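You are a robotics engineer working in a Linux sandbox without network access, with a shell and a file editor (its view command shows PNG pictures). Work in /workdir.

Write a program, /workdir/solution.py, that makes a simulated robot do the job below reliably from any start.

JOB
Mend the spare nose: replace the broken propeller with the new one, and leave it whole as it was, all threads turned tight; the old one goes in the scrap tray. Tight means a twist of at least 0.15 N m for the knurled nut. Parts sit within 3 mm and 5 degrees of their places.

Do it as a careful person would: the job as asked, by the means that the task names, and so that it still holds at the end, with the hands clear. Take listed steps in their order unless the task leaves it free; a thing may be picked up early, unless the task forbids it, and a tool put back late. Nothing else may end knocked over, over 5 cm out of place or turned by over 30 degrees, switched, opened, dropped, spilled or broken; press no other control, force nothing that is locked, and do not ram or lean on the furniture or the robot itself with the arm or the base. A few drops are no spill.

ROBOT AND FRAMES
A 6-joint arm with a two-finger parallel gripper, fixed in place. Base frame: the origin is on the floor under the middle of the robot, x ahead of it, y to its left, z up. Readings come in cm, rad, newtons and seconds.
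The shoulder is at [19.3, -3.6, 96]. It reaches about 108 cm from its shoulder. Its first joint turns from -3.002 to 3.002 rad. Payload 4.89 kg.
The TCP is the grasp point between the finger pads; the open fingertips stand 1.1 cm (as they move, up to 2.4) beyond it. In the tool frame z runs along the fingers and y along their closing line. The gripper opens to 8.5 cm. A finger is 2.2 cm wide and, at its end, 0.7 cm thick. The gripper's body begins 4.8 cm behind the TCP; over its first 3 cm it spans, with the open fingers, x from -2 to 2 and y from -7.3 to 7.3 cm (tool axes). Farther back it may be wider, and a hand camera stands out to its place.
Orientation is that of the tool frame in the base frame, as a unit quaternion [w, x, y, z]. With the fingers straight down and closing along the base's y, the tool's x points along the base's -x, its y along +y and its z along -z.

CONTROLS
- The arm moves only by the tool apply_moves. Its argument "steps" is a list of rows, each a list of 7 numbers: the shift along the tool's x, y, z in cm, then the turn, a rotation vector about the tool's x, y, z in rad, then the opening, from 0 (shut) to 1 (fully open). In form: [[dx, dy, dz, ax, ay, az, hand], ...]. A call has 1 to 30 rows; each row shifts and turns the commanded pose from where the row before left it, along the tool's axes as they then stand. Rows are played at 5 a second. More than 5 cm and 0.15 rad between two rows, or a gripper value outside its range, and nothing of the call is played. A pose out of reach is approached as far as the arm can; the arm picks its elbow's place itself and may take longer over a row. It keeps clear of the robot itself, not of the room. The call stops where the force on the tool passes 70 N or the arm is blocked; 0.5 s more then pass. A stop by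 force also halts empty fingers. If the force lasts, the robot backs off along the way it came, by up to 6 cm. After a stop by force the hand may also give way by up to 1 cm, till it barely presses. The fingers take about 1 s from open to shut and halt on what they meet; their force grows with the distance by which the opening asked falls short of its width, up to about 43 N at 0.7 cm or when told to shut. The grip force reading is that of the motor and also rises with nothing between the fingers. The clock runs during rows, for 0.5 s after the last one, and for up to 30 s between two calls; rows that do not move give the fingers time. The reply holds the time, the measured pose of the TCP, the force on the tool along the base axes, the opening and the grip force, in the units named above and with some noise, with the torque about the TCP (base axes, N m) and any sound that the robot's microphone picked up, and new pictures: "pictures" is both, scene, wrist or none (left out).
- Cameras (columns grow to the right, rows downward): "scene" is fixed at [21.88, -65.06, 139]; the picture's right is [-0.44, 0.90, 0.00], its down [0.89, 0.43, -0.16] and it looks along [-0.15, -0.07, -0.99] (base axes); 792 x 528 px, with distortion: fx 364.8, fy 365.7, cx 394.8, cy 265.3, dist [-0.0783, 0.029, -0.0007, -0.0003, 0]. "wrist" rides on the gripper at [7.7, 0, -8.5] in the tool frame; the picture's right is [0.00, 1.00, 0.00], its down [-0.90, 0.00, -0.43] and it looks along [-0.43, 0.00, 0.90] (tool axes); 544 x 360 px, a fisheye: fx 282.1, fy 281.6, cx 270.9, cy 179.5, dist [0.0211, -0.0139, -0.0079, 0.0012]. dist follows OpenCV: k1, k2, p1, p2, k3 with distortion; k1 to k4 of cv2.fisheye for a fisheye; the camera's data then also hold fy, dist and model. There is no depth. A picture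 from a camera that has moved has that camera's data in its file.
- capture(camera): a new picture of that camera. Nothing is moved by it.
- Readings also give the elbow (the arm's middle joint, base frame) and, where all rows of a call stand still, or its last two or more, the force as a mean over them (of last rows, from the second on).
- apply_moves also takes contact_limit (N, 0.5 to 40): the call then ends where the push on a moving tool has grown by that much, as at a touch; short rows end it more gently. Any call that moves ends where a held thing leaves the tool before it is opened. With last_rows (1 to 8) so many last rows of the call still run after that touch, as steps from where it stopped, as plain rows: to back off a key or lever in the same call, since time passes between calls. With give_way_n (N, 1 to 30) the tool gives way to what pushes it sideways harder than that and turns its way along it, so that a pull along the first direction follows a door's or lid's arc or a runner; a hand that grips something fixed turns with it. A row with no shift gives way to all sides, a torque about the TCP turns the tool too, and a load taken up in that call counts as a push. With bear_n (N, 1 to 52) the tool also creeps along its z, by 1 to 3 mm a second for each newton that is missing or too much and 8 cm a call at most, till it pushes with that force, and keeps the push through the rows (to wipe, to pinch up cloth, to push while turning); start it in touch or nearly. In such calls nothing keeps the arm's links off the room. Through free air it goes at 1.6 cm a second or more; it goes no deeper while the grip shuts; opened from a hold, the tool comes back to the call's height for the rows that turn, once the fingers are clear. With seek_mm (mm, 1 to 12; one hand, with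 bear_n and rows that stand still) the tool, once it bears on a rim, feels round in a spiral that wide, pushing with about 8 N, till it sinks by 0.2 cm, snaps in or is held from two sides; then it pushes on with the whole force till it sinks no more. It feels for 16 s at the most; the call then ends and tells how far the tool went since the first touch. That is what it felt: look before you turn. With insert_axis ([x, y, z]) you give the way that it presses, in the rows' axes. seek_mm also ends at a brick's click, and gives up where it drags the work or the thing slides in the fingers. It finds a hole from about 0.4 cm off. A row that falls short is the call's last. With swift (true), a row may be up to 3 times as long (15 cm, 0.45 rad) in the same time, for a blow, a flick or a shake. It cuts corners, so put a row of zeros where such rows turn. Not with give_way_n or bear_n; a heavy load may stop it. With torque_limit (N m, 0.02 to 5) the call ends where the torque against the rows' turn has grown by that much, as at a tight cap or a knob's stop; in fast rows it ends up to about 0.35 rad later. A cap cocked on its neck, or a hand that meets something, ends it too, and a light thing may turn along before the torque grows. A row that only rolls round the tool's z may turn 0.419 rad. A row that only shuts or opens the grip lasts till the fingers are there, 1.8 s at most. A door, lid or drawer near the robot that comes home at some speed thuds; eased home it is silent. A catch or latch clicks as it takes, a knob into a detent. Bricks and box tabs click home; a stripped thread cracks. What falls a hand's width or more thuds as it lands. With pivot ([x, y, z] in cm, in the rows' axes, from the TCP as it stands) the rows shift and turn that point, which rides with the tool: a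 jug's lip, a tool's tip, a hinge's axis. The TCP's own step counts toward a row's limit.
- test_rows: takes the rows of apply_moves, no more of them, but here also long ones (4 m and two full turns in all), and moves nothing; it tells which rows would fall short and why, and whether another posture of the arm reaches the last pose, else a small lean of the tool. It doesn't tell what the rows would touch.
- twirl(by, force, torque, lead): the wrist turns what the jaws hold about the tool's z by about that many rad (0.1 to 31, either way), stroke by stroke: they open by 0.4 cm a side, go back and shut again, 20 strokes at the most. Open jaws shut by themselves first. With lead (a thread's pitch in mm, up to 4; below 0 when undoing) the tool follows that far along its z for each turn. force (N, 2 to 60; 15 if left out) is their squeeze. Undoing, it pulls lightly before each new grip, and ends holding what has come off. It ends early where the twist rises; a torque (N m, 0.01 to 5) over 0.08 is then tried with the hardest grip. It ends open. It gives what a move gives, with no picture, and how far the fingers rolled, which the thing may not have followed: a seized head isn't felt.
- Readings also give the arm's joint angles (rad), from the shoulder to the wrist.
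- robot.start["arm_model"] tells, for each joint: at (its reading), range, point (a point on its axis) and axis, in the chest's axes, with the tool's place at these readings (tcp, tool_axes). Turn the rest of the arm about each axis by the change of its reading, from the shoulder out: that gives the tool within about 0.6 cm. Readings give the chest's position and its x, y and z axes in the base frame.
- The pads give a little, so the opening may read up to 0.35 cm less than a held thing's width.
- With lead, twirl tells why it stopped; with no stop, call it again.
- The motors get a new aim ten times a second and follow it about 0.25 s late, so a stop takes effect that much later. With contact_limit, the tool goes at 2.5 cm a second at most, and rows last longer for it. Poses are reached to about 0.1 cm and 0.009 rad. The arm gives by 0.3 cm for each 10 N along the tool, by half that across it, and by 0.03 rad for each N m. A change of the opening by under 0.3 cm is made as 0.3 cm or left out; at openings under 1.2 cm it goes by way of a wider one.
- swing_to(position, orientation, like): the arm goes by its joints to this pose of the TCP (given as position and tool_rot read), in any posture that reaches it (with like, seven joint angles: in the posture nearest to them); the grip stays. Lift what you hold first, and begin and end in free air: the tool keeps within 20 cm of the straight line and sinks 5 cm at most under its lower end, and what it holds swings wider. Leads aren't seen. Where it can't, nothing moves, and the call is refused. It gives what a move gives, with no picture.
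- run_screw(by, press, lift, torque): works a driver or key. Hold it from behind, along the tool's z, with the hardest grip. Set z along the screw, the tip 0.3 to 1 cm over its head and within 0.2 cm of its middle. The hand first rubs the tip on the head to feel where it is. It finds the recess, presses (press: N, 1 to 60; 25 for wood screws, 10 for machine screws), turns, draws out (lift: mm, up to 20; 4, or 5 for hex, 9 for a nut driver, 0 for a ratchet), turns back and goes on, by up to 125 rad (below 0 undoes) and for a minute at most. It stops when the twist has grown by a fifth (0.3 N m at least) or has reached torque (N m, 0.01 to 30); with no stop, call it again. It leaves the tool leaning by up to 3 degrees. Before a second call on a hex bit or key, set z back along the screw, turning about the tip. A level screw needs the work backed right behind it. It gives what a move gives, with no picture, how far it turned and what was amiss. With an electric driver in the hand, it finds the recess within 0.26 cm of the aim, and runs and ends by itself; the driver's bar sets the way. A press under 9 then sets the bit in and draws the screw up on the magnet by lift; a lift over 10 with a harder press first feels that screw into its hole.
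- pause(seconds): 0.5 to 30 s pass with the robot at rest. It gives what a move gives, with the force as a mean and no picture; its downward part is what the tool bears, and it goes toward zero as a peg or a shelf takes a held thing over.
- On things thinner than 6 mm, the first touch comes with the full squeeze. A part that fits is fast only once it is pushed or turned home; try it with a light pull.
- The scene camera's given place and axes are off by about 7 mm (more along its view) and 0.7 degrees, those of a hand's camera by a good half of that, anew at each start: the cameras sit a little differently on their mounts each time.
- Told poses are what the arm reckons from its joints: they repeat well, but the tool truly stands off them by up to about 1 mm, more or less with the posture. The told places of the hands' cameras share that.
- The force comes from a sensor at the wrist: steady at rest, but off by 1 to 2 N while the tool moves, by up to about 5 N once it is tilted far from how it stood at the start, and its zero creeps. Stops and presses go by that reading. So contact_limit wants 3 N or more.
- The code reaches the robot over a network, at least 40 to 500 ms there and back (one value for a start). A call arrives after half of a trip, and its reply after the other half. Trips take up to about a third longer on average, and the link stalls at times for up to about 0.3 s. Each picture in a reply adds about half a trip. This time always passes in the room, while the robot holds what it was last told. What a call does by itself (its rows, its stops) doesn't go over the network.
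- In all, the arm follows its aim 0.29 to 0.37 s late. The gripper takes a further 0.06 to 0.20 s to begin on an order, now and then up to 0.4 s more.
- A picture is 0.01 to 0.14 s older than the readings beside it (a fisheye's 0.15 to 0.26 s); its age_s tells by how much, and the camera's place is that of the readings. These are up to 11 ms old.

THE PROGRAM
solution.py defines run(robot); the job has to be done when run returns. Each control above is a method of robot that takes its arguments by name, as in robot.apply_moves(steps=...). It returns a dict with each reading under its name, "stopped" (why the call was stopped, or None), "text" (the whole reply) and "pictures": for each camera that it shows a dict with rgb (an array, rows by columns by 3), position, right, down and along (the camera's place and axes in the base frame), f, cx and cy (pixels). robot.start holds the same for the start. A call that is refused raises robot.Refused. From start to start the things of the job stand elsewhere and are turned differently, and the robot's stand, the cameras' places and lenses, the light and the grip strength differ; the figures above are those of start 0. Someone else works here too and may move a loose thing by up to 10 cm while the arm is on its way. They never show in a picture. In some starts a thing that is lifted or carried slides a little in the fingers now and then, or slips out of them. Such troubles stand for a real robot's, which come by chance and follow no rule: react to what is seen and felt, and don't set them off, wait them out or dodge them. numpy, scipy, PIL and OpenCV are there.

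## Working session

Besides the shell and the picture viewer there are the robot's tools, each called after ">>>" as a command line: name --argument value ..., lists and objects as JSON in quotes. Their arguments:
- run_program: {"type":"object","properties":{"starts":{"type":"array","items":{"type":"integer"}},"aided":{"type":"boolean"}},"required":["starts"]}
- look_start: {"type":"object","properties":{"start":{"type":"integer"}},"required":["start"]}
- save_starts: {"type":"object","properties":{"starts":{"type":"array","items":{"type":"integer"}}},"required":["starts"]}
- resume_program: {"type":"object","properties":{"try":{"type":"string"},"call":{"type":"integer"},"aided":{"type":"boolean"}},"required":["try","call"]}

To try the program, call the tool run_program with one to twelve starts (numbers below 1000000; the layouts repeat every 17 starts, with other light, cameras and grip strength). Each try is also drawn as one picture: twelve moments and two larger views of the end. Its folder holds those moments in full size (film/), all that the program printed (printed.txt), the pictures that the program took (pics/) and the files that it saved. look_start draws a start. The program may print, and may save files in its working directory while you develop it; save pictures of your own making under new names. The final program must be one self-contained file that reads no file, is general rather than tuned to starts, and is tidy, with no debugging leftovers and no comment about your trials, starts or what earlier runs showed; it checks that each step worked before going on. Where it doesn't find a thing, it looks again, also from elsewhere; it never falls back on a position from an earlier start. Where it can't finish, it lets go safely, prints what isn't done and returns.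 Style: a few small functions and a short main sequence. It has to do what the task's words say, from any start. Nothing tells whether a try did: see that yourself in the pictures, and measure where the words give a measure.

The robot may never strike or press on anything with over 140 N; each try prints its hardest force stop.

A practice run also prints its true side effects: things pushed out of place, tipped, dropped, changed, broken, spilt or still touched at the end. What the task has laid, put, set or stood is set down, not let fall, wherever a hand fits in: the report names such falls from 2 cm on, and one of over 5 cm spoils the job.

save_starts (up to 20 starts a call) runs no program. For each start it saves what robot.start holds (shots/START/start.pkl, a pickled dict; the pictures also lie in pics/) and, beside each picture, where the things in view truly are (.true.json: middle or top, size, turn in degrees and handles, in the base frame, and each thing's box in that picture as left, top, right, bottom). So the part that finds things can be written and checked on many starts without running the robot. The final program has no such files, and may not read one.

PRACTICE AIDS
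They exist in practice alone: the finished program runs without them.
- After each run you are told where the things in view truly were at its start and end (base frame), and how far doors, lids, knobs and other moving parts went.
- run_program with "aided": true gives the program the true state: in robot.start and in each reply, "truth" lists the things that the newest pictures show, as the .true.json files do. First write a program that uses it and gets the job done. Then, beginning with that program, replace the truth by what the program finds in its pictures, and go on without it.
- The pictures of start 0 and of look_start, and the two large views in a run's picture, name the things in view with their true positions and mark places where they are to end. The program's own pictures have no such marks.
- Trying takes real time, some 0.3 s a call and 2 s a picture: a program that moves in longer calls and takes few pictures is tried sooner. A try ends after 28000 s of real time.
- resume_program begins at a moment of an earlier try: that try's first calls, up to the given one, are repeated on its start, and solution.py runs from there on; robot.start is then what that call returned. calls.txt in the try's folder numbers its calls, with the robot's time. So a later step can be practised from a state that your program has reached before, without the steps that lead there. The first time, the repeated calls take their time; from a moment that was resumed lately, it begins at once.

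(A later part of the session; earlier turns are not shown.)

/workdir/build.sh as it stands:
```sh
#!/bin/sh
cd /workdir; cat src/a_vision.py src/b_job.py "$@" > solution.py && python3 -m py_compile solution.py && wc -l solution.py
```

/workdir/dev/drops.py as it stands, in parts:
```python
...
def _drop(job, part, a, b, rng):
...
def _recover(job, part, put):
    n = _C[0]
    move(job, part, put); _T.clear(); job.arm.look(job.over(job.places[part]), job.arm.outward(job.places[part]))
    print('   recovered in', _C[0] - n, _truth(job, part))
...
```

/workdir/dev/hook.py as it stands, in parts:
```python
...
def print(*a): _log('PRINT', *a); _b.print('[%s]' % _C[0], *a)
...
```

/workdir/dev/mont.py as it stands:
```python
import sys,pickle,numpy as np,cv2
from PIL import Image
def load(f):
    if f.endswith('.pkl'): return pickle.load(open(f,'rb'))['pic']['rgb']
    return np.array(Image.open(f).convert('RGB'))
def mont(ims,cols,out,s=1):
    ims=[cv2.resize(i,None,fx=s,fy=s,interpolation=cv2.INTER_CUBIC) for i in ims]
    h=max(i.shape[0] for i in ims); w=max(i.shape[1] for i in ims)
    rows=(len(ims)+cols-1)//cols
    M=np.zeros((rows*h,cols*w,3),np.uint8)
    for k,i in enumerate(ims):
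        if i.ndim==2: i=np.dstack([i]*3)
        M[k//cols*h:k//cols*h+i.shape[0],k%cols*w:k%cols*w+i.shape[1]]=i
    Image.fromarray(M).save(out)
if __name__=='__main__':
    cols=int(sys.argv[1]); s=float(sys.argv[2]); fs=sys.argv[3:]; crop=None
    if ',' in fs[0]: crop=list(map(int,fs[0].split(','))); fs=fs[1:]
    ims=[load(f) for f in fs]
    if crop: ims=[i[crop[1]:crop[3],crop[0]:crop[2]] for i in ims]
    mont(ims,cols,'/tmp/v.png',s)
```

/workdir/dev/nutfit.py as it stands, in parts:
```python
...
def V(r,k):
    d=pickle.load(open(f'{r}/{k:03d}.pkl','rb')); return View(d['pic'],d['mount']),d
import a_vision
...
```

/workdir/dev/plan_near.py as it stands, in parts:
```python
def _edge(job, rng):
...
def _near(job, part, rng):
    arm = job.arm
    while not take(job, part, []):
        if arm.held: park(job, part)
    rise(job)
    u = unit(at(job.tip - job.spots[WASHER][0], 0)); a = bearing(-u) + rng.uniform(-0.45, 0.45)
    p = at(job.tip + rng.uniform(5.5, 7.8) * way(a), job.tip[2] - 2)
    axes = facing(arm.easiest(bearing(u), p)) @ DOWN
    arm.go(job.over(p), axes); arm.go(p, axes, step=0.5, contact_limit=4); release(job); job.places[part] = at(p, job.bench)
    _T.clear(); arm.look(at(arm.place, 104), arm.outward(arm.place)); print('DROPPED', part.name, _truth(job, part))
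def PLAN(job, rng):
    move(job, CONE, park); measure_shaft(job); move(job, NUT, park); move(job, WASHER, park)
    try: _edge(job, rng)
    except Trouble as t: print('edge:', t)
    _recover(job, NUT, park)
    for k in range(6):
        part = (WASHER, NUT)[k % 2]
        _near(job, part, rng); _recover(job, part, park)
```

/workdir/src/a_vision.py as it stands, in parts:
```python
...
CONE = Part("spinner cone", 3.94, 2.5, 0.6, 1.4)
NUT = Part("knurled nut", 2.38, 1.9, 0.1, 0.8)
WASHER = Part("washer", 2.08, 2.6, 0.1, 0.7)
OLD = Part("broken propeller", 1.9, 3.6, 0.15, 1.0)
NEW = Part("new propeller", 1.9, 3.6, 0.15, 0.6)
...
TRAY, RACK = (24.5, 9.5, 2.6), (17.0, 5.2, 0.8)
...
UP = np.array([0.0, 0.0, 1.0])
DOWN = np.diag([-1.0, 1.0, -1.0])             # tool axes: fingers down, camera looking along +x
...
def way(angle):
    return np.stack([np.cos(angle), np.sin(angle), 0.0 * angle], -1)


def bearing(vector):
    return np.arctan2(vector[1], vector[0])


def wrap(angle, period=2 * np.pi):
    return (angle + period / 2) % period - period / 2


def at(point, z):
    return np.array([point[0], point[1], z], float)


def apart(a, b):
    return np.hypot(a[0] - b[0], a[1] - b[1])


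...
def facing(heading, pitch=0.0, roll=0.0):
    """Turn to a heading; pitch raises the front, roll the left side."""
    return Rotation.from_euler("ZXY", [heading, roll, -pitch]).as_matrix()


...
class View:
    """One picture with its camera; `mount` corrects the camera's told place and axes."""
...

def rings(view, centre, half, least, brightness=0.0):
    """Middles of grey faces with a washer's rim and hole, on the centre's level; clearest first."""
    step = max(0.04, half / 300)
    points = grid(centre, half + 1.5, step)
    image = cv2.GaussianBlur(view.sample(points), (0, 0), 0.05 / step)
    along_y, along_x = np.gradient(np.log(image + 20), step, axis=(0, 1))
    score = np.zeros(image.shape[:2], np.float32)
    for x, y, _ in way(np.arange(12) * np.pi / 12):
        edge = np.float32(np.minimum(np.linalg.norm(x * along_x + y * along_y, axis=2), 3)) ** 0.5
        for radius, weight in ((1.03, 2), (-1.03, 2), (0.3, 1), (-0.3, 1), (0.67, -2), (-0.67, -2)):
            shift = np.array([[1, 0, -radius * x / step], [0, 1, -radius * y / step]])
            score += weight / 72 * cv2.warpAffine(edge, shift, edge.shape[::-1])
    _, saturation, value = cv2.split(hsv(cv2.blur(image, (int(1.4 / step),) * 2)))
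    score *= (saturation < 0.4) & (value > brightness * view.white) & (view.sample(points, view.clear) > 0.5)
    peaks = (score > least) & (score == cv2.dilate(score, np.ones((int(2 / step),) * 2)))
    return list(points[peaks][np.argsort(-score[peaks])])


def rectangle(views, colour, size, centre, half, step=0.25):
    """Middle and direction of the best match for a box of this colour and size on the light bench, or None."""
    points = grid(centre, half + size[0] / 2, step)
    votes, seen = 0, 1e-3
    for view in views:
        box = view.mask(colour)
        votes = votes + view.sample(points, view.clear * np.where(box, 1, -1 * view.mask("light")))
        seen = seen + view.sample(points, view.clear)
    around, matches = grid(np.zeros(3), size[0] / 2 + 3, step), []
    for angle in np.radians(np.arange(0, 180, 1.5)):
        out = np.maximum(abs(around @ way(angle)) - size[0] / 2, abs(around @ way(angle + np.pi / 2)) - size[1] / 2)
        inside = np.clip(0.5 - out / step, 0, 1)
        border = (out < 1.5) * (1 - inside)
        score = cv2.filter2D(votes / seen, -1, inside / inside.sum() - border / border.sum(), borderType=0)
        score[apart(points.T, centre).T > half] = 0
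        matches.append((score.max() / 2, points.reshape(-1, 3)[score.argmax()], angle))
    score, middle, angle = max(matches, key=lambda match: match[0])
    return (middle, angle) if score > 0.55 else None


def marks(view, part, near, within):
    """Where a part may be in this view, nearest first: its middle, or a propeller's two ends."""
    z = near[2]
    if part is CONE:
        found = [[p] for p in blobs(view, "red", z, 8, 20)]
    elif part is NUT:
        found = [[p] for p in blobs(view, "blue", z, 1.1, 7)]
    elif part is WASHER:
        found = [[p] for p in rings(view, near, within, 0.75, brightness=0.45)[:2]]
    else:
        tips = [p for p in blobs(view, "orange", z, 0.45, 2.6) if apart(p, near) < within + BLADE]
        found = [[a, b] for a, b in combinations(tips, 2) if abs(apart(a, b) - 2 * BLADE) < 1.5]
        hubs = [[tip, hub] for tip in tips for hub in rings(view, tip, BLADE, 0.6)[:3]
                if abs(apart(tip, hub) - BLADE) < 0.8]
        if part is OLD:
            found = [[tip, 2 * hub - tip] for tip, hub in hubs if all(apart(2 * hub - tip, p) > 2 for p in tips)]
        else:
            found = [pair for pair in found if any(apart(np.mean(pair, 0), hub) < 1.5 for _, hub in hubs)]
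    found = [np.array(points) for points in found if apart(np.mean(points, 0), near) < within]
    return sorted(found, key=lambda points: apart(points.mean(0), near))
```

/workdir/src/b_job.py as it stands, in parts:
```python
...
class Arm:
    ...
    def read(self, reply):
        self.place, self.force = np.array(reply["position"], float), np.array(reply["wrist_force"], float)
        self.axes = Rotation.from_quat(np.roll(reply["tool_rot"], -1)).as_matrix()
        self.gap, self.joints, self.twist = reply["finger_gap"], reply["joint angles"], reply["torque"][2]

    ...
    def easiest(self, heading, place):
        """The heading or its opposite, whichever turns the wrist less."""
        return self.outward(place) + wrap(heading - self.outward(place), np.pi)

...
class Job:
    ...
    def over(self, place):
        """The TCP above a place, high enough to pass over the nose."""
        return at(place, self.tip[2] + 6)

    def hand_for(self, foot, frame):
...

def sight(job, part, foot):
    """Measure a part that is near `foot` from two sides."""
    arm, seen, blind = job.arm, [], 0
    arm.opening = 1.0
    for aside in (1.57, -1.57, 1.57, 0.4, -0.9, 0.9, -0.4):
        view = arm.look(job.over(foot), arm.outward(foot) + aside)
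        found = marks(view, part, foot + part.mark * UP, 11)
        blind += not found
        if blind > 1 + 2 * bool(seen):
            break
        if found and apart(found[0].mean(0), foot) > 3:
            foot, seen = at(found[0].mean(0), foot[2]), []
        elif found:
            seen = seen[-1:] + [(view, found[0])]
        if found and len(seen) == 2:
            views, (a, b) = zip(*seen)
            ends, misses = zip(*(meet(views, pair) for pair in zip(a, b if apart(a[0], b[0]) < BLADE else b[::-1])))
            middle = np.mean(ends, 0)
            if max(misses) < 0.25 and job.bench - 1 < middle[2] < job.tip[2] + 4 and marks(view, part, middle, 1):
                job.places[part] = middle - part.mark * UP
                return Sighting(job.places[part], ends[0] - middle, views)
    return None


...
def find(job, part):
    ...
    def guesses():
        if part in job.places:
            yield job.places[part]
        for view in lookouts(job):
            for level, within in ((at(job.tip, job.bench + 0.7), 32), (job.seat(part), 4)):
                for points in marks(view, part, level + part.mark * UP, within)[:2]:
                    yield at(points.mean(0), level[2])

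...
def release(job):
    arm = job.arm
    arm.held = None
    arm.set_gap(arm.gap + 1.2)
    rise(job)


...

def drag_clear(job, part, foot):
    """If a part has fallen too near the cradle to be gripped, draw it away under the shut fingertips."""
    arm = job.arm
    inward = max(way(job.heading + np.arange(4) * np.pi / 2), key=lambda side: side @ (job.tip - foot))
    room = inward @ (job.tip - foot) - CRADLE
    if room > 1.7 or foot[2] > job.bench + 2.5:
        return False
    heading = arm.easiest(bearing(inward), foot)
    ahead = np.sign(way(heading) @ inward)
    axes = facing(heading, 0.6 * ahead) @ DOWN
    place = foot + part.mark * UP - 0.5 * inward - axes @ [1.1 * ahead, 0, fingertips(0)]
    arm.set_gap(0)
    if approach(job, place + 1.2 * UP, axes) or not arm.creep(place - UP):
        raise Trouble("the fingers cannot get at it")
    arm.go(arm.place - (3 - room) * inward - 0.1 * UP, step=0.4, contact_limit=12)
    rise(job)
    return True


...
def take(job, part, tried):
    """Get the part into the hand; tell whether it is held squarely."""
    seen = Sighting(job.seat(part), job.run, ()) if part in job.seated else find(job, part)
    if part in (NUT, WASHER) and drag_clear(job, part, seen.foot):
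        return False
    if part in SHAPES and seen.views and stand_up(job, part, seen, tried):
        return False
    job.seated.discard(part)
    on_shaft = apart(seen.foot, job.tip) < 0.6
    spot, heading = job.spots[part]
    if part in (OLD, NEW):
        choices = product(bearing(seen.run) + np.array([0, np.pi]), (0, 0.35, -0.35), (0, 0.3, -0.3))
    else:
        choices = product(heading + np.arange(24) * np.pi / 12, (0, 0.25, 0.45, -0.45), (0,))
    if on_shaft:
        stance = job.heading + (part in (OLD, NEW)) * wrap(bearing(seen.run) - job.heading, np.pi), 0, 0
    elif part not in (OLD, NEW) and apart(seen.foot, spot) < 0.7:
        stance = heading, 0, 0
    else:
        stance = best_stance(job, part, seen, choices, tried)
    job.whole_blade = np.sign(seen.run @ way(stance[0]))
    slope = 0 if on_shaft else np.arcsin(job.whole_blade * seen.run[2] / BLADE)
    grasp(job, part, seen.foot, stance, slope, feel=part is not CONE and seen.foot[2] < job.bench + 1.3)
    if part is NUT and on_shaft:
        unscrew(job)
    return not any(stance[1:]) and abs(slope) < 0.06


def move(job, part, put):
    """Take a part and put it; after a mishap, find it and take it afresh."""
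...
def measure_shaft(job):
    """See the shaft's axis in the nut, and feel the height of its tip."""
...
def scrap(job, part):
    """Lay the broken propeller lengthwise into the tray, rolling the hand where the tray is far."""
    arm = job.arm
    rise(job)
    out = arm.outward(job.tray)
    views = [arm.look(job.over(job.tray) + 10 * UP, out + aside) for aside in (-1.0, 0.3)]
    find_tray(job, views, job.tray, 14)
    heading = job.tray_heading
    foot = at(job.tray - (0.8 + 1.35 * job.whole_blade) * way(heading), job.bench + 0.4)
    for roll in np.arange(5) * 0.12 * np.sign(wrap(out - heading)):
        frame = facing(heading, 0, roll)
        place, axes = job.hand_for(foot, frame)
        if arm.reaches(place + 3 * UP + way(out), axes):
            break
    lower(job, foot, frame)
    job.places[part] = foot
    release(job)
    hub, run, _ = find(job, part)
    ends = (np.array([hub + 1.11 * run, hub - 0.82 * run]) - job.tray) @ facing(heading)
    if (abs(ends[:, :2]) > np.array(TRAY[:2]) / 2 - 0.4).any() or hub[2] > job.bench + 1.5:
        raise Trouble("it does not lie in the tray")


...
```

```bash
cd /workdir && grep -A22 "PRINT DROPPED washer" runs/027_start108/log.txt | cut -c1-170; grep -A62 "PRINT DROPPED washer" runs/027_start113/log.txt | cut -c1-150 | grep -v "#2[2-5]"; grep -B8 "PRINT edge" runs/027_start113/log.txt | cut -c1-250; grep -B4 -A8 "PRINT knurled nut: it sl" runs/027_start113/log.txt | cut -c1-200
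```

```text
PRINT DROPPED washer u -5.6 v 1.0 z [75.2, 75.9] tilt 180 yaw -104.0
SIGHT washer [ 16.95 -80.94  73.97] 
  #214 apply 551.4 [16.99, -80.9, 92.84] [0.9, 0.5, -0.5] 0.01 8.53 q7 -1.6 
  pic 24
  #217 apply 557.8 [17.03, -80.87, 92.89] [1.4, 0.0, 0.0] 0.02 8.53 q7 1.6 
  pic 25
 -> sight [ 17.1  -80.85  75.15] [0. 0. 0.]
    truth [17.2, -80.8, 75.5] [75.2, 75.9] -104.0 180
DRAG_CLEAR washer [ 17.1  -80.85  75.15] 
  #219 apply 561.0 [16.99, -80.88, 92.91] [0.8, 0.1, 0.2] 0.01 0.0 q7 1.6 
  #221 apply 565.7 [14.05, -77.79, 92.96] [1.0, -0.1, -0.5] 0.02 0.0 q7 -0.9 
  #223 apply 570.5 [14.0, -77.75, 84.65] [0.7, 0.4, 0.0] -0.02 0.0 q7 -0.9 {'contact_limit': 5}
  #224 apply 572.8 [15.23, -78.98, 82.13] [0.7, 0.5, 0.2] 0.03 0.0 q7 -0.9 {'contact_limit': 5}
PRINT washer: the fingers cannot get at it
  #225 apply 574.6 [15.19, -78.93, 82.17] [1.1, 2.4, 1.4] 0.03 1.22 q7 -0.9 
  #226 apply 577.3 [13.56, -77.37, 85.43] [0.9, 0.0, 0.3] -0.02 1.19 q7 -0.9 
  #228 apply 579.4 [13.6, -77.3, 93.0] [1.1, 0.4, -0.4] 0.01 1.19 q7 -0.9 
SIGHT washer [ 17.1  -80.85  75.15] 
  #230 apply 581.8 [17.12, -80.84, 92.9] [0.4, 0.2, -0.3] 0.01 8.53 q7 -1.6 
  pic 26
  #233 apply 588.1 [17.13, -80.85, 92.88] [1.0, 0.3, -0.2] 0.02 8.53 q7 1.6 
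  pic 27
 -> sight [ 17.1  -80.87  75.15] [0. 0. 0.]
PRINT DROPPED washer u -5.4 v -2.0 z [75.1, 77.5] tilt 58 yaw 139.0
SIGHT washer [ 19.33 -77.51  74.  ] 
  pic 26
  pic 27
  pic 28
  pic 29
  pic 30
  pic 31
  pic 32
    truth [18.8, -79.6, 76.3] [75.1, 77.5] 139.0 58
  pic 33
SIGHT washer [ 31.54 -67.93  74.7 ] 
  pic 34
  pic 35
 -> sight [ 31.09 -67.73  76.06] [0. 0. 0.]
    truth [18.8, -79.6, 76.3] [75.1, 77.5] 139.0 58
DRAG_CLEAR washer [ 31.09 -67.73  76.06] 
 -> drag_clear False
BEST_STANCE washer 
 -> best_stance (np.float64(-0.5235987755982989), 0, 0)
GRASP washer [ 31.09 -67.73  76.06] [-0.52  0.    0.  ] 0.0 {'feel': np.False_}
  #260 apply 629.1 [31.55, -67.95, 93.05] [0.2, 0.0, 0.2] -0.01 3.59 q7 1.6 
  #262 apply 633.7 [31.02, -67.67, 93.03] [0.3, 0.1, 0.5] -0.03 3.59 q7 -0.9 
  #264 apply 637.5 [31.16, -67.77, 86.04] [0.1, 0.3, 0.7] -0.01 3.59 q7 -0.9 {'contact_limit': 5}
  #265 apply 640.8 [31.11, -67.73, 80.02] [0.0, 0.5, 1.0] -0.01 3.59 q7 -0.9 {'contact_limit': 5}
  #266 apply 643.7 [31.05, -67.74, 78.62] [0.4, 0.2, 1.1] 0.0 3.59 q7 -0.9 {'contact_limit': 4}
  #267 apply 645.7 [31.05, -67.75, 78.64] [-0.1, -0.1, 1.2] 0.0 2.0 q7 -0.9 
PARK washer 
LOWER [ 12.67 -72.77  74.58] 
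  #268 apply 648.4 [31.06, -67.68, 82.66] [0.0, 0.1, 0.1] -0.02 2.0 q7 -0.9 
  #270 apply 650.6 [31.08, -67.69, 92.97] [0.2, 0.3, 0.1] -0.04 2.0 q7 -0.9 
  #272 apply 654.4 [12.68, -72.83, 92.99] [0.7, 0.1, 0.3] 0.0 2.0 q7 0.7 
  #274 apply 658.8 [12.7, -72.86, 84.68] [0.5, 0.1, 0.5] 0.0 2.0 q7 0.7 {'contact_limit': 5}
  #275 apply 662.5 [12.65, -72.8, 78.75] [0.3, 0.4, 1.2] -0.03 2.0 q7 0.7 {'contact_limit': 5}
PRINT washer: something is in the way
PARK washer 
LOWER [ 12.67 -72.77  74.58] 
  #276 apply 665.3 [12.6, -72.84, 82.69] [-0.2, -0.1, 0.0] -0.02 2.0 q7 0.7 
  #278 apply 667.5 [12.56, -72.8, 93.03] [0.2, 0.4, 0.2] -0.03 2.0 q7 0.7 
  #280 apply 668.8 [12.72, -72.78, 93.03] [0.3, 0.2, 0.0] -0.02 2.0 q7 0.7 
  #282 apply 673.2 [12.65, -72.83, 84.51] [0.7, 0.0, 0.5] 0.0 2.0 q7 0.7 {'contact_limit': 5}
  #283 apply 676.5 [12.72, -72.76, 78.71] [0.1, 0.1, 2.5] -0.03 2.0 q7 0.7 {'contact_limit': 5}
  #284 apply 677.7 [12.73, -72.76, 78.72] [0.0, 0.0, 1.7] -0.01 2.0 q7 0.7 {'contact_limit': 4}
  #285 apply 679.4 [12.73, -72.76, 78.72] [0.0, 0.3, 0.6] -0.01 3.16 q7 0.7 
  #286 apply 682.1 [12.75, -72.72, 82.73] [0.5, 0.5, 0.1] -0.01 3.16 q7 0.7 
  #288 apply 683.8 [12.77, -72.7, 92.98] [0.8, 0.3, 0.0] -0.01 3.16 q7 0.7 
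SIGHT washer [ 12.67 -72.77  74.58] 
  #290 apply 688.2 [12.69, -72.86, 92.97] [0.2, 0.1, 0.8] -0.01 8.53 q7 -1.6 
  pic 36
  #293 apply 694.4 [12.72, -72.85, 92.94] [0.2, 0.2, 0.2] 0.0 8.53 q7 1.6 
  pic 37
  #296 apply 700.8 [20.11, -77.85, 93.04] [-0.2, 0.1, 0.3] -0.03 8.53 q7 -1.6 
  pic 38
  #154 apply 440.2 [15.39, -69.24, 77.6] [0.6, 0.5, 0.8] -0.05 3.92 q7 -1.7 
  #155 apply 442.2 [15.39, -69.24, 77.61] [0.7, 0.5, 1.1] -0.04 2.43 q7 -1.7 
  #156 apply 444.9 [13.61, -69.01, 81.15] [1.1, 0.4, 0.5] -0.06 2.43 q7 -1.7 
  #157 apply 447.1 [13.61, -69.0, 93.09] [0.1, -0.3, -0.4] -0.01 2.43 q7 -1.6 
LOWER [ 12.42 -65.74  74.98] 
  #159 apply 452.5 [4.31, -65.65, 92.99] [0.4, 0.0, 0.2] -0.01 2.43 q7 1.3 
  #160 apply 455.6 [4.29, -65.69, 87.55] [0.5, 0.2, 0.8] -0.01 2.43 q7 1.2 {'contact_limit': 5} out of reach, approached as far as the arm can: row 12 (row 12: the arm would meet the robot's body; short by 0.5 cm and 0.035 rad)
  #161 apply 456.6 [4.3, -65.69, 87.56] [0.5, 0.1, 0.8] -0.01 2.43 q7 1.2 {'contact_limit': 5} out of reach, approached as far as the arm can: row 1 (row 1: the arm would meet the robot's body; short by 0.5 cm and 0.035 rad)
PRINT edge: the arm did not get there
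LOWER [ 16.13 -69.3   74.58] 
  #87 apply 308.2 [23.98, -81.96, 92.93] [0.3, 0.6, -0.2] -0.01 2.35 q7 -2.6 
  #89 apply 309.4 [23.98, -81.95, 92.91] [0.0, 0.3, -0.4] -0.01 2.35 q7 -2.6 
  #91 apply 315.0 [16.47, -70.1, 92.96] [-0.1, -0.4, 0.0] -0.01 0.0 q7 0.6  heard: thud stopped in row 24: the held thing left the tool; the commanded pose is now the measured one
PRINT knurled nut: it slipped out of the fingers
  #92 apply 316.7 [16.44, -70.1, 92.94] [0.1, -0.2, 0.3] -0.02 1.19 q7 0.6 
SIGHT knurled nut [ 16.47 -70.1   74.  ] 
  #94 apply 321.0 [16.47, -70.11, 92.95] [0.1, -0.3, 0.1] -0.01 8.53 q7 -1.6 
  pic 16
  #97 apply 326.8 [16.46, -70.09, 92.94] [0.2, 0.4, 0.3] 0.02 8.53 q7 1.5 
  pic 17
 -> sight [ 17.01 -71.19  74.58] [0. 0. 0.]
    truth [17.0, -71.2, 75.3] [74.8, 75.8] 71.0 0
```

```bash
cd /workdir && python3 - <<'E'
import pickle,glob
for r in ['027_start104','027_start113','025_start108']:
    last=None
    for f in sorted(glob.glob(f'runs/{r}/*.pkl')):
        t=[x for x in pickle.load(open(f,'rb'))['truth'] or [] if 'tray' in x['name']]
        if t:
            c=t[0].get('centre') or t[0].get('top')
            if last is None or abs(c[0]-last[0])+abs(c[1]-last[1])>0.3: print(r,f[-7:],c); last=c
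E
grep -n -E "pic (2[5-9]|3[0-9]|4[0-9])$|best_stance|PRINT" runs/027_start104/log.txt | cut -c1-90 | head -50 | tr '\n' ';'
```

```text
027_start104 001.pkl [62.9, -69.5, 74.4]
027_start104 037.pkl [62.2, -69.6, 74.4]
027_start104 041.pkl [61.5, -69.6, 74.4]
027_start104 043.pkl [61.0, -69.6, 74.4]
027_start104 047.pkl [60.3, -69.7, 74.4]
027_start104 049.pkl [59.9, -69.8, 74.4]
027_start104 051.pkl [59.2, -69.8, 74.4]
027_start113 001.pkl [4.9, -90.6, 74.4]
027_start113 045.pkl [4.6, -90.4, 74.4]
027_start113 047.pkl [4.1, -90.2, 74.4]
027_start113 049.pkl [3.8, -89.9, 74.4]
027_start113 051.pkl [3.4, -89.7, 74.4]
027_start113 053.pkl [2.8, -89.3, 74.4]
027_start113 055.pkl [2.3, -89.1, 74.4]
027_start113 057.pkl [2.0, -88.9, 74.4]
027_start113 059.pkl [1.5, -88.7, 74.4]
025_start108 001.pkl [12.5, -96.4, 74.4]
025_start108 059.pkl [12.3, -96.2, 74.4]
025_start108 061.pkl [11.9, -95.9, 74.4]
141:PRINT EDGE u -19.9 v 2.6 z [73.5, 76.9] tilt 90 yaw -55.0;154: -> best_stance (np.float64(0.5693123584349427), 0.45, 0);204:PRINT    recovered in 43 u -14.5 v 3.2 z [74.8, 75.8] tilt 0 yaw 92.0;209:  pic 25;230:  pic 26;231:PRINT DROPPED washer u -6.1 v -3.2 z [74.9, 77.6] tilt 90 yaw -82.0;234:  pic 27;236:  pic 28;238:  pic 29;240:  pic 30;242:  pic 31;245:  pic 32;248:  pic 33;250:  pic 34;256: -> best_stance (np.float64(4.45058959258554), 0, 0);262:PRINT washer: something is in the way of the hand;268:  pic 35;270:  pic 36;276: -> best_stance (np.float64(-1.308996938995747), 0, 0);282:PRINT washer: something is in the way of the hand;288:  pic 37;290:  pic 38;296: -> best_stance (np.float64(-1.5707963267948963), 0.25, 0);302:PRINT washer: something is in the way of the hand;308:  pic 39;310:  pic 40;317: -> best_stance (np.float64(4.45058959258554), 0.45, 0);323:PRINT washer: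 something is in the way of the hand;329:  pic 41;331:  pic 42;339: -> best_stance (np.float64(-1.308996938995747), 0.45, 0);345:PRINT washer: something is in the way of the hand;351:  pic 43;353:  pic 44;362: -> best_stance (np.float64(4.45058959258554), 0, 0);368:PRINT washer: something is in the way of the hand;374:  pic 45;376:  pic 46;385: -> best_stance (np.float64(-1.308996938995747), 0, 0);391:PRINT washer: something is in the way of the hand;397:  pic 47;399:  pic 48;408: -> best_stance (np.float64(-1.0471975511965974), 0.25, 0);414:PRINT washer: something is in the way of the hand;420:  pic 49;431: -> best_stance (np.float64(1.3089969389957472), -0.45, 0);439:PRINT washer: something is in the way of the fingers;443:PRINT FAILED gave up on the washer;
```

```bash
cd /workdir && sed -n 250,262p runs/027_start104/log.txt | cut -c1-150; python3 dev/mont.py 3 1 runs/027_start104/0{28,35,36}.pkl
```

```text
  pic 34
 -> sight [ 54.16 -71.73  73.7 ] [0. 0. 0.]
    truth [58.9, -49.2, 76.2] [74.9, 77.6] -82.0 90
DRAG_CLEAR washer [ 54.16 -71.73  73.7 ] 
 -> drag_clear False
BEST_STANCE washer 
 -> best_stance (np.float64(4.45058959258554), 0, 0)
GRASP washer [ 54.16 -71.73  73.7 ] [4.45 0.   0.  ] 0.0 {'feel': np.True_}
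  #209 apply 665.4 [54.13, -70.56, 93.1] [-0.3, -0.7, 0.2] -0.01 3.56 q7 1.6 
  #211 apply 668.2 [54.12, -71.85, 93.05] [-0.2, 0.1, 0.8] -0.01 3.56 q7 0.7 
  #213 apply 673.3 [54.18, -71.66, 83.77] [-0.1, -0.5, 0.2] -0.01 3.56 q7 0.7 {'contact_limit': 5}
  #214 apply 676.9 [54.13, -71.68, 78.32] [0.5, 0.0, 1.3] 0.01 3.56 q7 0.7 {'contact_limit': 5}
PRINT washer: something is in the way of the hand
```

View /tmp/v.png

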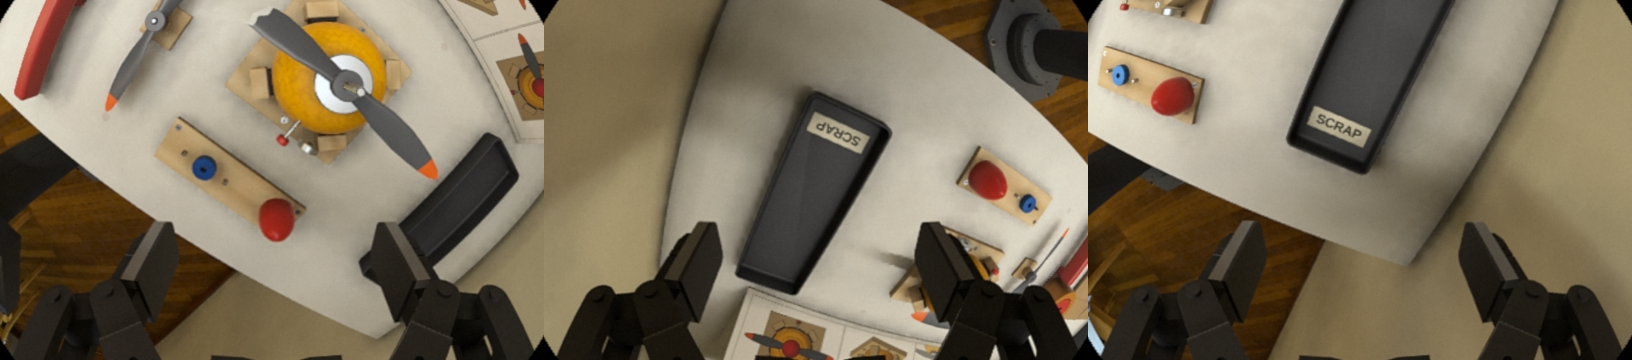

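```bash
cd /workdir && cat > dev/ringscore.py <<'E'
import sys,pickle,glob,re; sys.path.insert(0,'src')
import a_vision
from a_vision import *
src=open('src/a_vision.py').read()
f=src[src.index('def rings'):src.index('def rectangle')].replace('def rings','def rs').replace("return list(points[peaks][np.argsort(-score[peaks])])","return points[peaks],score[peaks],value[peaks]/view.white,saturation[peaks]")
exec(f)
T=[];F=[]
for r in sorted(glob.glob('runs/02[0567]_*')):
    L=open(r+'/log.txt').read().split('\n'); w=False; pics=[]
    for l in L:
        if l.startswith('SIGHT'): w='washer' in l
        if l.startswith('GRASP'): w=False
        if l.startswith('  pic') and w: pics.append(int(l.split()[1]))
    for k in pics:
        d=pickle.load(open(f'{r}/{k:03d}.pkl','rb')); v=View(d['pic'],d['mount'])
        t=[x for x in d['truth'] if 'washer' in x['name']]
        c=np.array(t[0]['centre']) if t else np.array([0,0,0.])
        near=at(v.eye+v.axes[:,2]*(75-v.eye[2])/v.axes[2,2],c[2]+0.35 if t and c[2]<80 else 75)
        P,S,V,Sa=rs(v,near,18,0.55,0.0)
        got=False
        for p,s,val,sa in zip(P,S,V,Sa):
            if t and apart(p,c)<0.6: T.append((s,val,r[5:],k,t[0].get('tilt'),round(v.eye[2]))); got=True
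            elif val>0.45: F.append((s,val,r[5:],k,np.round(p[:2],1)))
print(len(T),'true',np.percentile([t[0] for t in T],[0,5,10,25,50,100]).round(2)); 
for t in sorted(T,key=lambda t:t[0])[:14]: print('  T %.2f %.2f'%t[:2],*t[2:])
for t in sorted(F,key=lambda t:-t[0])[:16]: print('  F %.2f %.2f'%t[:2],*t[2:])
E
python3 dev/ringscore.py
```

```text
107 true [0.57 0.7  1.   1.12 1.26 1.63]
  T 0.57 0.58 027_start113 28 58 101
  T 0.60 0.75 025_start108 34 0 101
  T 0.60 0.74 025_start108 45 0 101
  T 0.64 0.63 027_start113 27 58 101
  T 0.69 0.75 025_start108 55 0 101
  T 0.70 0.54 027_start113 37 58 101
  T 0.70 0.74 025_start108 51 0 101
  T 0.72 0.75 025_start108 42 0 101
  T 0.72 0.76 025_start108 38 0 101
  T 0.75 0.75 025_start108 49 0 101
  T 0.95 1.07 025_start108 59 0 101
  T 1.04 0.57 025_start115 32 0 101
  T 1.05 0.62 027_start108 39 180 101
  T 1.06 0.63 027_start108 37 180 101
  F 1.30 0.72 025_start108 45 [ 27.9 -70.6]
  F 1.30 0.67 025_start108 31 [ 27.8 -70.4]
  F 1.29 0.69 027_start108 33 [ 27.5 -71.1]
  F 1.29 0.66 025_start115 40 [ 24.1 -60.3]
  F 1.28 0.69 027_start108 37 [ 27.5 -71.1]
  F 1.28 0.66 025_start115 32 [ 24.2 -60.3]
  F 1.27 0.69 027_start108 39 [ 27.5 -71.1]
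  F 1.27 0.68 027_start108 25 [ 27.5 -71.1]
  F 1.27 0.66 025_start115 34 [ 24.1 -60.3]
  F 1.27 0.69 027_start108 29 [ 27.5 -71.1]
  F 1.27 0.66 025_start115 36 [ 24.1 -60.3]
  F 1.26 0.72 025_start108 34 [ 27.9 -70.5]
  F 1.26 0.54 025_start108 47 [ 29.  -71.3]
  F 1.26 0.69 027_start108 35 [ 27.5 -71.1]
  F 1.26 0.69 027_start108 41 [ 27.5 -71.1]
  F 1.26 0.65 025_start115 27 [ 24.1 -60.3]
```

```bash
cd /workdir && sed -i 's/            elif val>0.45: F.append/            elif val>0.45 and all(apart(p,x["centre"])>2.5 for x in d["truth"] if "propeller" in x["name"] and "centre" in x): F.append/; s/\[:16\]/[:22]/; s/\[:14\]/[:0]/' dev/ringscore.py && python3 dev/ringscore.py
```

```text
107 true [0.57 0.7  1.   1.12 1.26 1.63]
  F 1.03 0.88 027_start113 44 [ -0.9 -84.3]
  F 1.02 0.87 027_start113 48 [ -1.6 -83.9]
  F 1.02 0.87 027_start113 56 [ -3.3 -82.7]
  F 1.01 0.74 025_start108 39 [  4.2 -92.6]
  F 1.01 0.73 025_start108 50 [  4.2 -92.7]
  F 1.01 0.73 025_start108 43 [  4.3 -92.7]
  F 1.01 0.93 027_start113 58 [ -5.6 -85.5]
  F 1.01 0.91 027_start113 48 [ -3.6 -86.8]
  F 1.00 0.88 027_start113 50 [ -1.9 -83.7]
  F 1.00 0.63 027_start113 36 [ -0.8 -82.9]
  F 1.00 0.74 025_start108 54 [  4.2 -92.7]
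  F 1.00 0.73 027_start108 24 [  4.5 -92.1]
  F 1.00 0.87 027_start113 49 [ -3.2 -83.2]
  F 1.00 0.73 025_start108 41 [  4.3 -92.7]
  F 1.00 0.73 027_start108 38 [  4.5 -92.1]
  F 1.00 0.73 027_start108 28 [  4.5 -92.1]
  F 1.00 0.72 027_start108 34 [  4.5 -92.1]
  F 1.00 0.73 025_start108 52 [  4.2 -92.7]
  F 1.00 0.73 027_start108 32 [  4.5 -92.1]
  F 0.99 0.90 026_start108 16 [  4.1 -92.1]
  F 0.99 0.88 027_start113 53 [ -4.1 -82.6]
  F 0.99 0.73 025_start108 46 [  4.2 -92.7]
```

```bash
cd /workdir && sed -i 's/elif val>0.45 and all/elif val>0.45 and all(apart(p,x.get("centre") or x.get("top"))>13 for x in d["truth"] if "tray" in x["name"]) and all/; s/\[:22\]/[:12]/' dev/ringscore.py && python3 dev/ringscore.py
```

```text
107 true [0.57 0.7  1.   1.12 1.26 1.63]
  F 0.90 0.75 027_start113 26 [ 19.6 -78. ]
  F 0.87 0.74 027_start113 28 [ 19.5 -77.9]
  F 0.86 0.73 027_start113 38 [ 19.6 -78. ]
  F 0.84 0.93 027_start113 37 [ 20.1 -77.6]
  F 0.84 0.80 025_start108 30 [ 16.7 -81.6]
  F 0.83 0.79 025_start108 32 [ 16.8 -81.6]
  F 0.82 0.74 027_start104 27 [ 59.1 -46.4]
  F 0.80 0.97 025_start108 28 [ 16.5 -81.6]
  F 0.78 0.75 027_start104 29 [ 59.1 -46.3]
  F 0.78 0.96 020_start107 25 [ 20.2 -63.9]
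  F 0.78 0.96 026_start108 17 [ 16.6 -81.5]
  F 0.77 0.76 025_start115 33 [ 12.7 -70.8]
```

```bash
cd /workdir && python3 - <<'E'
p='src/a_vision.py'; s=open(p).read()
s=s.replace("rings(view, near, within, 0.75, brightness=0.45)[:2]]","rings(view, near, within, 0.88, brightness=0.45)]")
open(p,'w').write(s)
p='src/b_job.py'; s=open(p).read()
s=s.replace('''        """The TCP above a place, high enough to pass over the nose."""
        return at(place, self.tip[2] + 6)
''','''        """The TCP above a place, high enough to pass over the nose; parts are carried no higher than need be."""
        return at(place, self.tip[2] + (4.2 if self.arm.held else 6))

    def in_tray(self, place, margin=0.0):
        return (abs((place - self.tray) @ facing(self.tray_heading))[:2] < np.array(TRAY[:2]) / 2 - margin).all()
''')
s=s.replace('''def sight(job, part, foot):''','''def hints(job, view, part, foot, within):
    """Where a part may be in this view; a loose propeller's hub and the tray's label only look like the washer."""
    hubs = [job.places[other] for other in {OLD, NEW} & set(job.places) - job.seated]
    return [points for points in marks(view, part, foot + part.mark * UP, within)
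            if part is not WASHER or not (job.in_tray(points[0]) or any(apart(points[0], hub) < 2.5 for hub in hubs))]


def sight(job, part, foot):''')
s=s.replace("found = marks(view, part, foot + part.mark * UP, 11)","found = hints(job, view, part, foot, 11)")
s=s.replace("for points in marks(view, part, level + part.mark * UP, within)[:2]:","for points in hints(job, view, part, level, within)[:2]:")
s=s.replace('''    ends = (np.array([hub + 1.11 * run, hub - 0.82 * run]) - job.tray) @ facing(heading)
    if (abs(ends[:, :2]) > np.array(TRAY[:2]) / 2 - 0.4).any() or hub[2] > job.bench + 1.5:''','''    if not all(job.in_tray(hub + end * run, 0.4) for end in (1.11, -0.82)) or hub[2] > job.bench + 1.5:''')
s=s.replace('''def drag_clear(job, part, foot):''','''def drag_clear(job, part, foot, tried):''')
s=s.replace('''    heading = arm.easiest(bearing(inward), foot)
    ahead = np.sign(way(heading) @ inward)
    axes = facing(heading, 0.6 * ahead) @ DOWN
''','''    aside = np.sign(wrap(bearing(job.tip - foot) - bearing(inward))) * (0.4, 0.8, 0, -0.5)[len(tried) % 4]
    heading = arm.easiest(bearing(inward) + aside, foot)
    ahead = np.sign(way(heading) @ inward)
    tried.append((heading, 0.6 * ahead, 0))
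    axes = facing(*tried[-1]) @ DOWN
''')
s=s.replace("drag_clear(job, part, seen.foot):","drag_clear(job, part, seen.foot, tried):")
open(p,'w').write(s)
p='dev/plan_near.py'; s=open(p).read()
s=s.replace("""    try: _edge(job, rng)
    except Trouble as t: print('edge:', t)
    _recover(job, NUT, park)
""","")
s=s.replace("a = bearing(-u) + rng.uniform(-0.45, 0.45)","a = bearing(-u) + rng.choice([-1, 1]) * rng.uniform(0.2, 0.4)").replace("rng.uniform(5.5, 7.8) * way(a), job.tip[2] - 2)","rng.uniform(6.3, 8.2) * way(a), job.tip[2] - 4)")
open(p,'w').write(s)
E
grep -n "def _drop" -A14 dev/drops.py | head -3; ./build.sh dev/hook.py dev/drops.py dev/plan_near.py
```

```text
7:def _drop(job, part, a, b, rng):
8-    arm = job.arm
9-    while not take(job, part, []):
1041 solution.py
```

>>> run_program --starts '[104,108,113]' --aided true

```text
start 104: the program ran to its end; ended at 495 s after 156 calls; force stops 0; side effects: none; picture: runs/028_start104/film.png
truly, at the start (base frame, cm): new propeller middle [59.9, -31.0, 76.5], turned 0.0 degrees; spinner cone middle [64.9, -46.0, 86.8], turned -90.0 degrees; broken propeller middle [64.9, -47.3, 83.9], turned -90.0 degrees; scrap tray top [62.9, -69.5, 74.4], turned -90.0 degrees; red tape gun middle [60.3, -17.6, 76.9], turned 2.0 degrees
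truly, at the end (base frame, cm): new propeller middle [59.9, -31.0, 76.5], turned 0.0 degrees; thick washer middle [57.9, -43.6, 75.1], turned -112.0 degrees; knurled nut middle [50.6, -42.7, 75.3], turned 90.0 degrees; spinner cone middle [50.6, -52.2, 77.1], turned -90.0 degrees; broken propeller middle [64.9, -47.3, 83.9], turned -90.0 degrees; scrap tray top [62.9, -69.5, 74.4], turned -90.0 degrees; red tape gun middle [60.3, -17.6, 76.9], turned 2.0 degrees; propeller leaflet middle [89.2, -51.0, 87.3], turned -95.0 degrees
truly, parts that move: brown carton right wall turns from 90 (shut) to 0 (open) degrees: 2 at the start, 2 to 2 on the way, 2 at the end; brown carton right top flap turns from 90 (shut) to 0 (open) degrees: -0 at the start, -0 to -0 on the way, -0 at the end; brown carton right bottom flap turns from 90 (shut) to 0 (open) degrees: -0 at the start, -0 to -0 on the way, -0 at the end; brown carton back wall turns from 90 (shut) to 0 (open) degrees: 178 at the start, 178 to 178 on the way, 178 at the end; brown carton back top flap turns from 90 (shut) to 0 (open) degrees: 0 at the start, 0 to 0 on the way, 0 at the end; brown carton back bottom flap turns from 90 (shut) to 0 (open) degrees: 0 at the start, 0 to 0 on the way, 0 at the end
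[123] DROPPED washer u -7.1 v 2.4 z [73.6, 76.5] tilt 124 yaw -112.0
[153] FAILED the washer is nowhere to be seen

start 108: the program ran to its end; ended at 489 s after 189 calls; force stops 0; side effects: none; picture: runs/028_start108/film.png
truly, at the start (base frame, cm): new propeller middle [27.5, -71.4, 76.5], turned -45.0 degrees; spinner cone middle [20.4, -85.5, 86.8], turned -135.0 degrees; broken propeller middle [19.5, -86.4, 83.9], turned -135.0 degrees; scrap tray top [12.5, -96.4, 74.4], turned -127.0 degrees; red tape gun middle [37.2, -62.1, 76.9], turned -43.0 degrees; brown carton back bottom flap middle [45.1, -39.1, 75.0], turned to 0.0 degrees (shut 90.0, open 0.0); brown carton back wall middle [50.7, -44.7, 75.0], turned to 178.0 degrees (shut 90.0, open 0.0); brown carton back top flap middle [56.3, -50.3, 75.0], turned to 0.0 degrees (shut 90.0, open 0.0)
truly, at the end (base frame, cm): new propeller middle [27.5, -71.4, 76.5], turned -45.0 degrees; thick washer middle [11.8, -81.8, 75.0], turned 42.0 degrees; knurled nut middle [12.5, -73.1, 75.3], turned 44.0 degrees; spinner cone middle [5.8, -79.8, 77.1], turned -135.0 degrees; broken propeller middle [19.5, -86.4, 83.9], turned -135.0 degrees; scrap tray top [12.5, -96.4, 74.4], turned -127.0 degrees; red tape gun middle [37.2, -62.1, 76.9], turned -43.0 degrees; scrap tray middle [12.5, -96.4, 75.3], turned -127.0 degrees
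truly, parts that move: brown carton back bottom flap turns from 90 (shut) to 0 (open) degrees: 0 at the start, 0 to 0 on the way, 0 at the end; brown carton back wall turns from 90 (shut) to 0 (open) degrees: 178 at the start, 178 to 178 on the way, 178 at the end; brown carton back top flap turns from 90 (shut) to 0 (open) degrees: 0 at the start, 0 to 0 on the way, 0 at the end; brown carton right wall turns from 90 (shut) to 0 (open) degrees: 2 at the start, 2 to 2 on the way, 2 at the end; brown carton right top flap turns from 90 (shut) to 0 (open) degrees: -0 at the start, -0 to -0 on the way, -0 at the end; brown carton right bottom flap turns from 90 (shut) to 0 (open) degrees: -0 at the start, -0 to -0 on the way, -0 at the end
[147] DROPPED washer u -8.8 v -3.4 z [73.7, 76.4] tilt 90 yaw 42.0
[185] FAILED the washer is nowhere to be seen

start 113: the program ran to its end; ended at 476 s after 186 calls; force stops 0; side effects: none; picture: runs/028_start113/film.png
truly, at the start (base frame, cm): new propeller middle [31.0, -67.8, 76.5], turned -45.0 degrees; spinner cone middle [24.0, -82.0, 86.8], turned -135.0 degrees; broken propeller middle [23.0, -82.9, 83.9], turned -135.0 degrees; scrap tray top [4.9, -90.6, 74.4], turned -124.0 degrees; brown carton back bottom flap middle [48.6, -35.5, 75.0], turned to 0.0 degrees (shut 90.0, open 0.0)
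truly, at the end (base frame, cm): new propeller middle [31.0, -67.8, 76.5], turned -45.0 degrees; thick washer middle [19.2, -78.9, 76.3], turned -40.0 degrees; knurled nut middle [16.1, -69.3, 75.3], turned 45.0 degrees; spinner cone middle [9.3, -76.1, 77.1], turned -134.0 degrees; broken propeller middle [23.0, -82.9, 83.9], turned -135.0 degrees; scrap tray top [4.9, -90.6, 74.4], turned -124.0 degrees; red tape gun middle [40.8, -58.6, 76.9], turned -43.0 degrees; scrap tray middle [4.9, -90.6, 75.3], turned -124.0 degrees
truly, parts that move: brown carton back bottom flap turns from 90 (shut) to 0 (open) degrees: 0 at the start, 0 to 0 on the way, 0 at the end; brown carton right wall turns from 90 (shut) to 0 (open) degrees: 2 at the start, 2 to 2 on the way, 2 at the end; brown carton right top flap turns from 90 (shut) to 0 (open) degrees: -0 at the start, -0 to -0 on the way, -0 at the end; brown carton right bottom flap turns from 90 (shut) to 0 (open) degrees: -0 at the start, -0 to -0 on the way, -0 at the end; brown carton back wall turns from 90 (shut) to 0 (open) degrees: 178 at the start, 178 to 178 on the way, 178 at the end; brown carton back top flap turns from 90 (shut) to 0 (open) degrees: 0 at the start, 0 to 0 on the way, 0 at the end
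[147] DROPPED washer u -5.6 v -1.2 z [74.8, 77.8] tilt 90 yaw -40.0
[182] FAILED the washer is nowhere to be seen
```

```bash
cd /workdir && cat > dev/plan_small.py <<'E'

def PLAN(job, rng):
    move(job, CONE, park); measure_shaft(job); move(job, NUT, park); move(job, WASHER, park)
    alive = [NUT, WASHER]
    for k in range(10):
        part = alive[k % len(alive)]
        try: _drop(job, part, job.tip, job.spots[part][0], rng); _recover(job, part, park)
        except Slipped: job.places[part] = at(job.arm.place, job.bench); release(job)
        except Trouble as t:
            print('FAILED', t); alive.remove(part); release(job)
            if not alive: break
E
./build.sh dev/hook.py dev/drops.py dev/plan_small.py
```

```text
1025 solution.py
```

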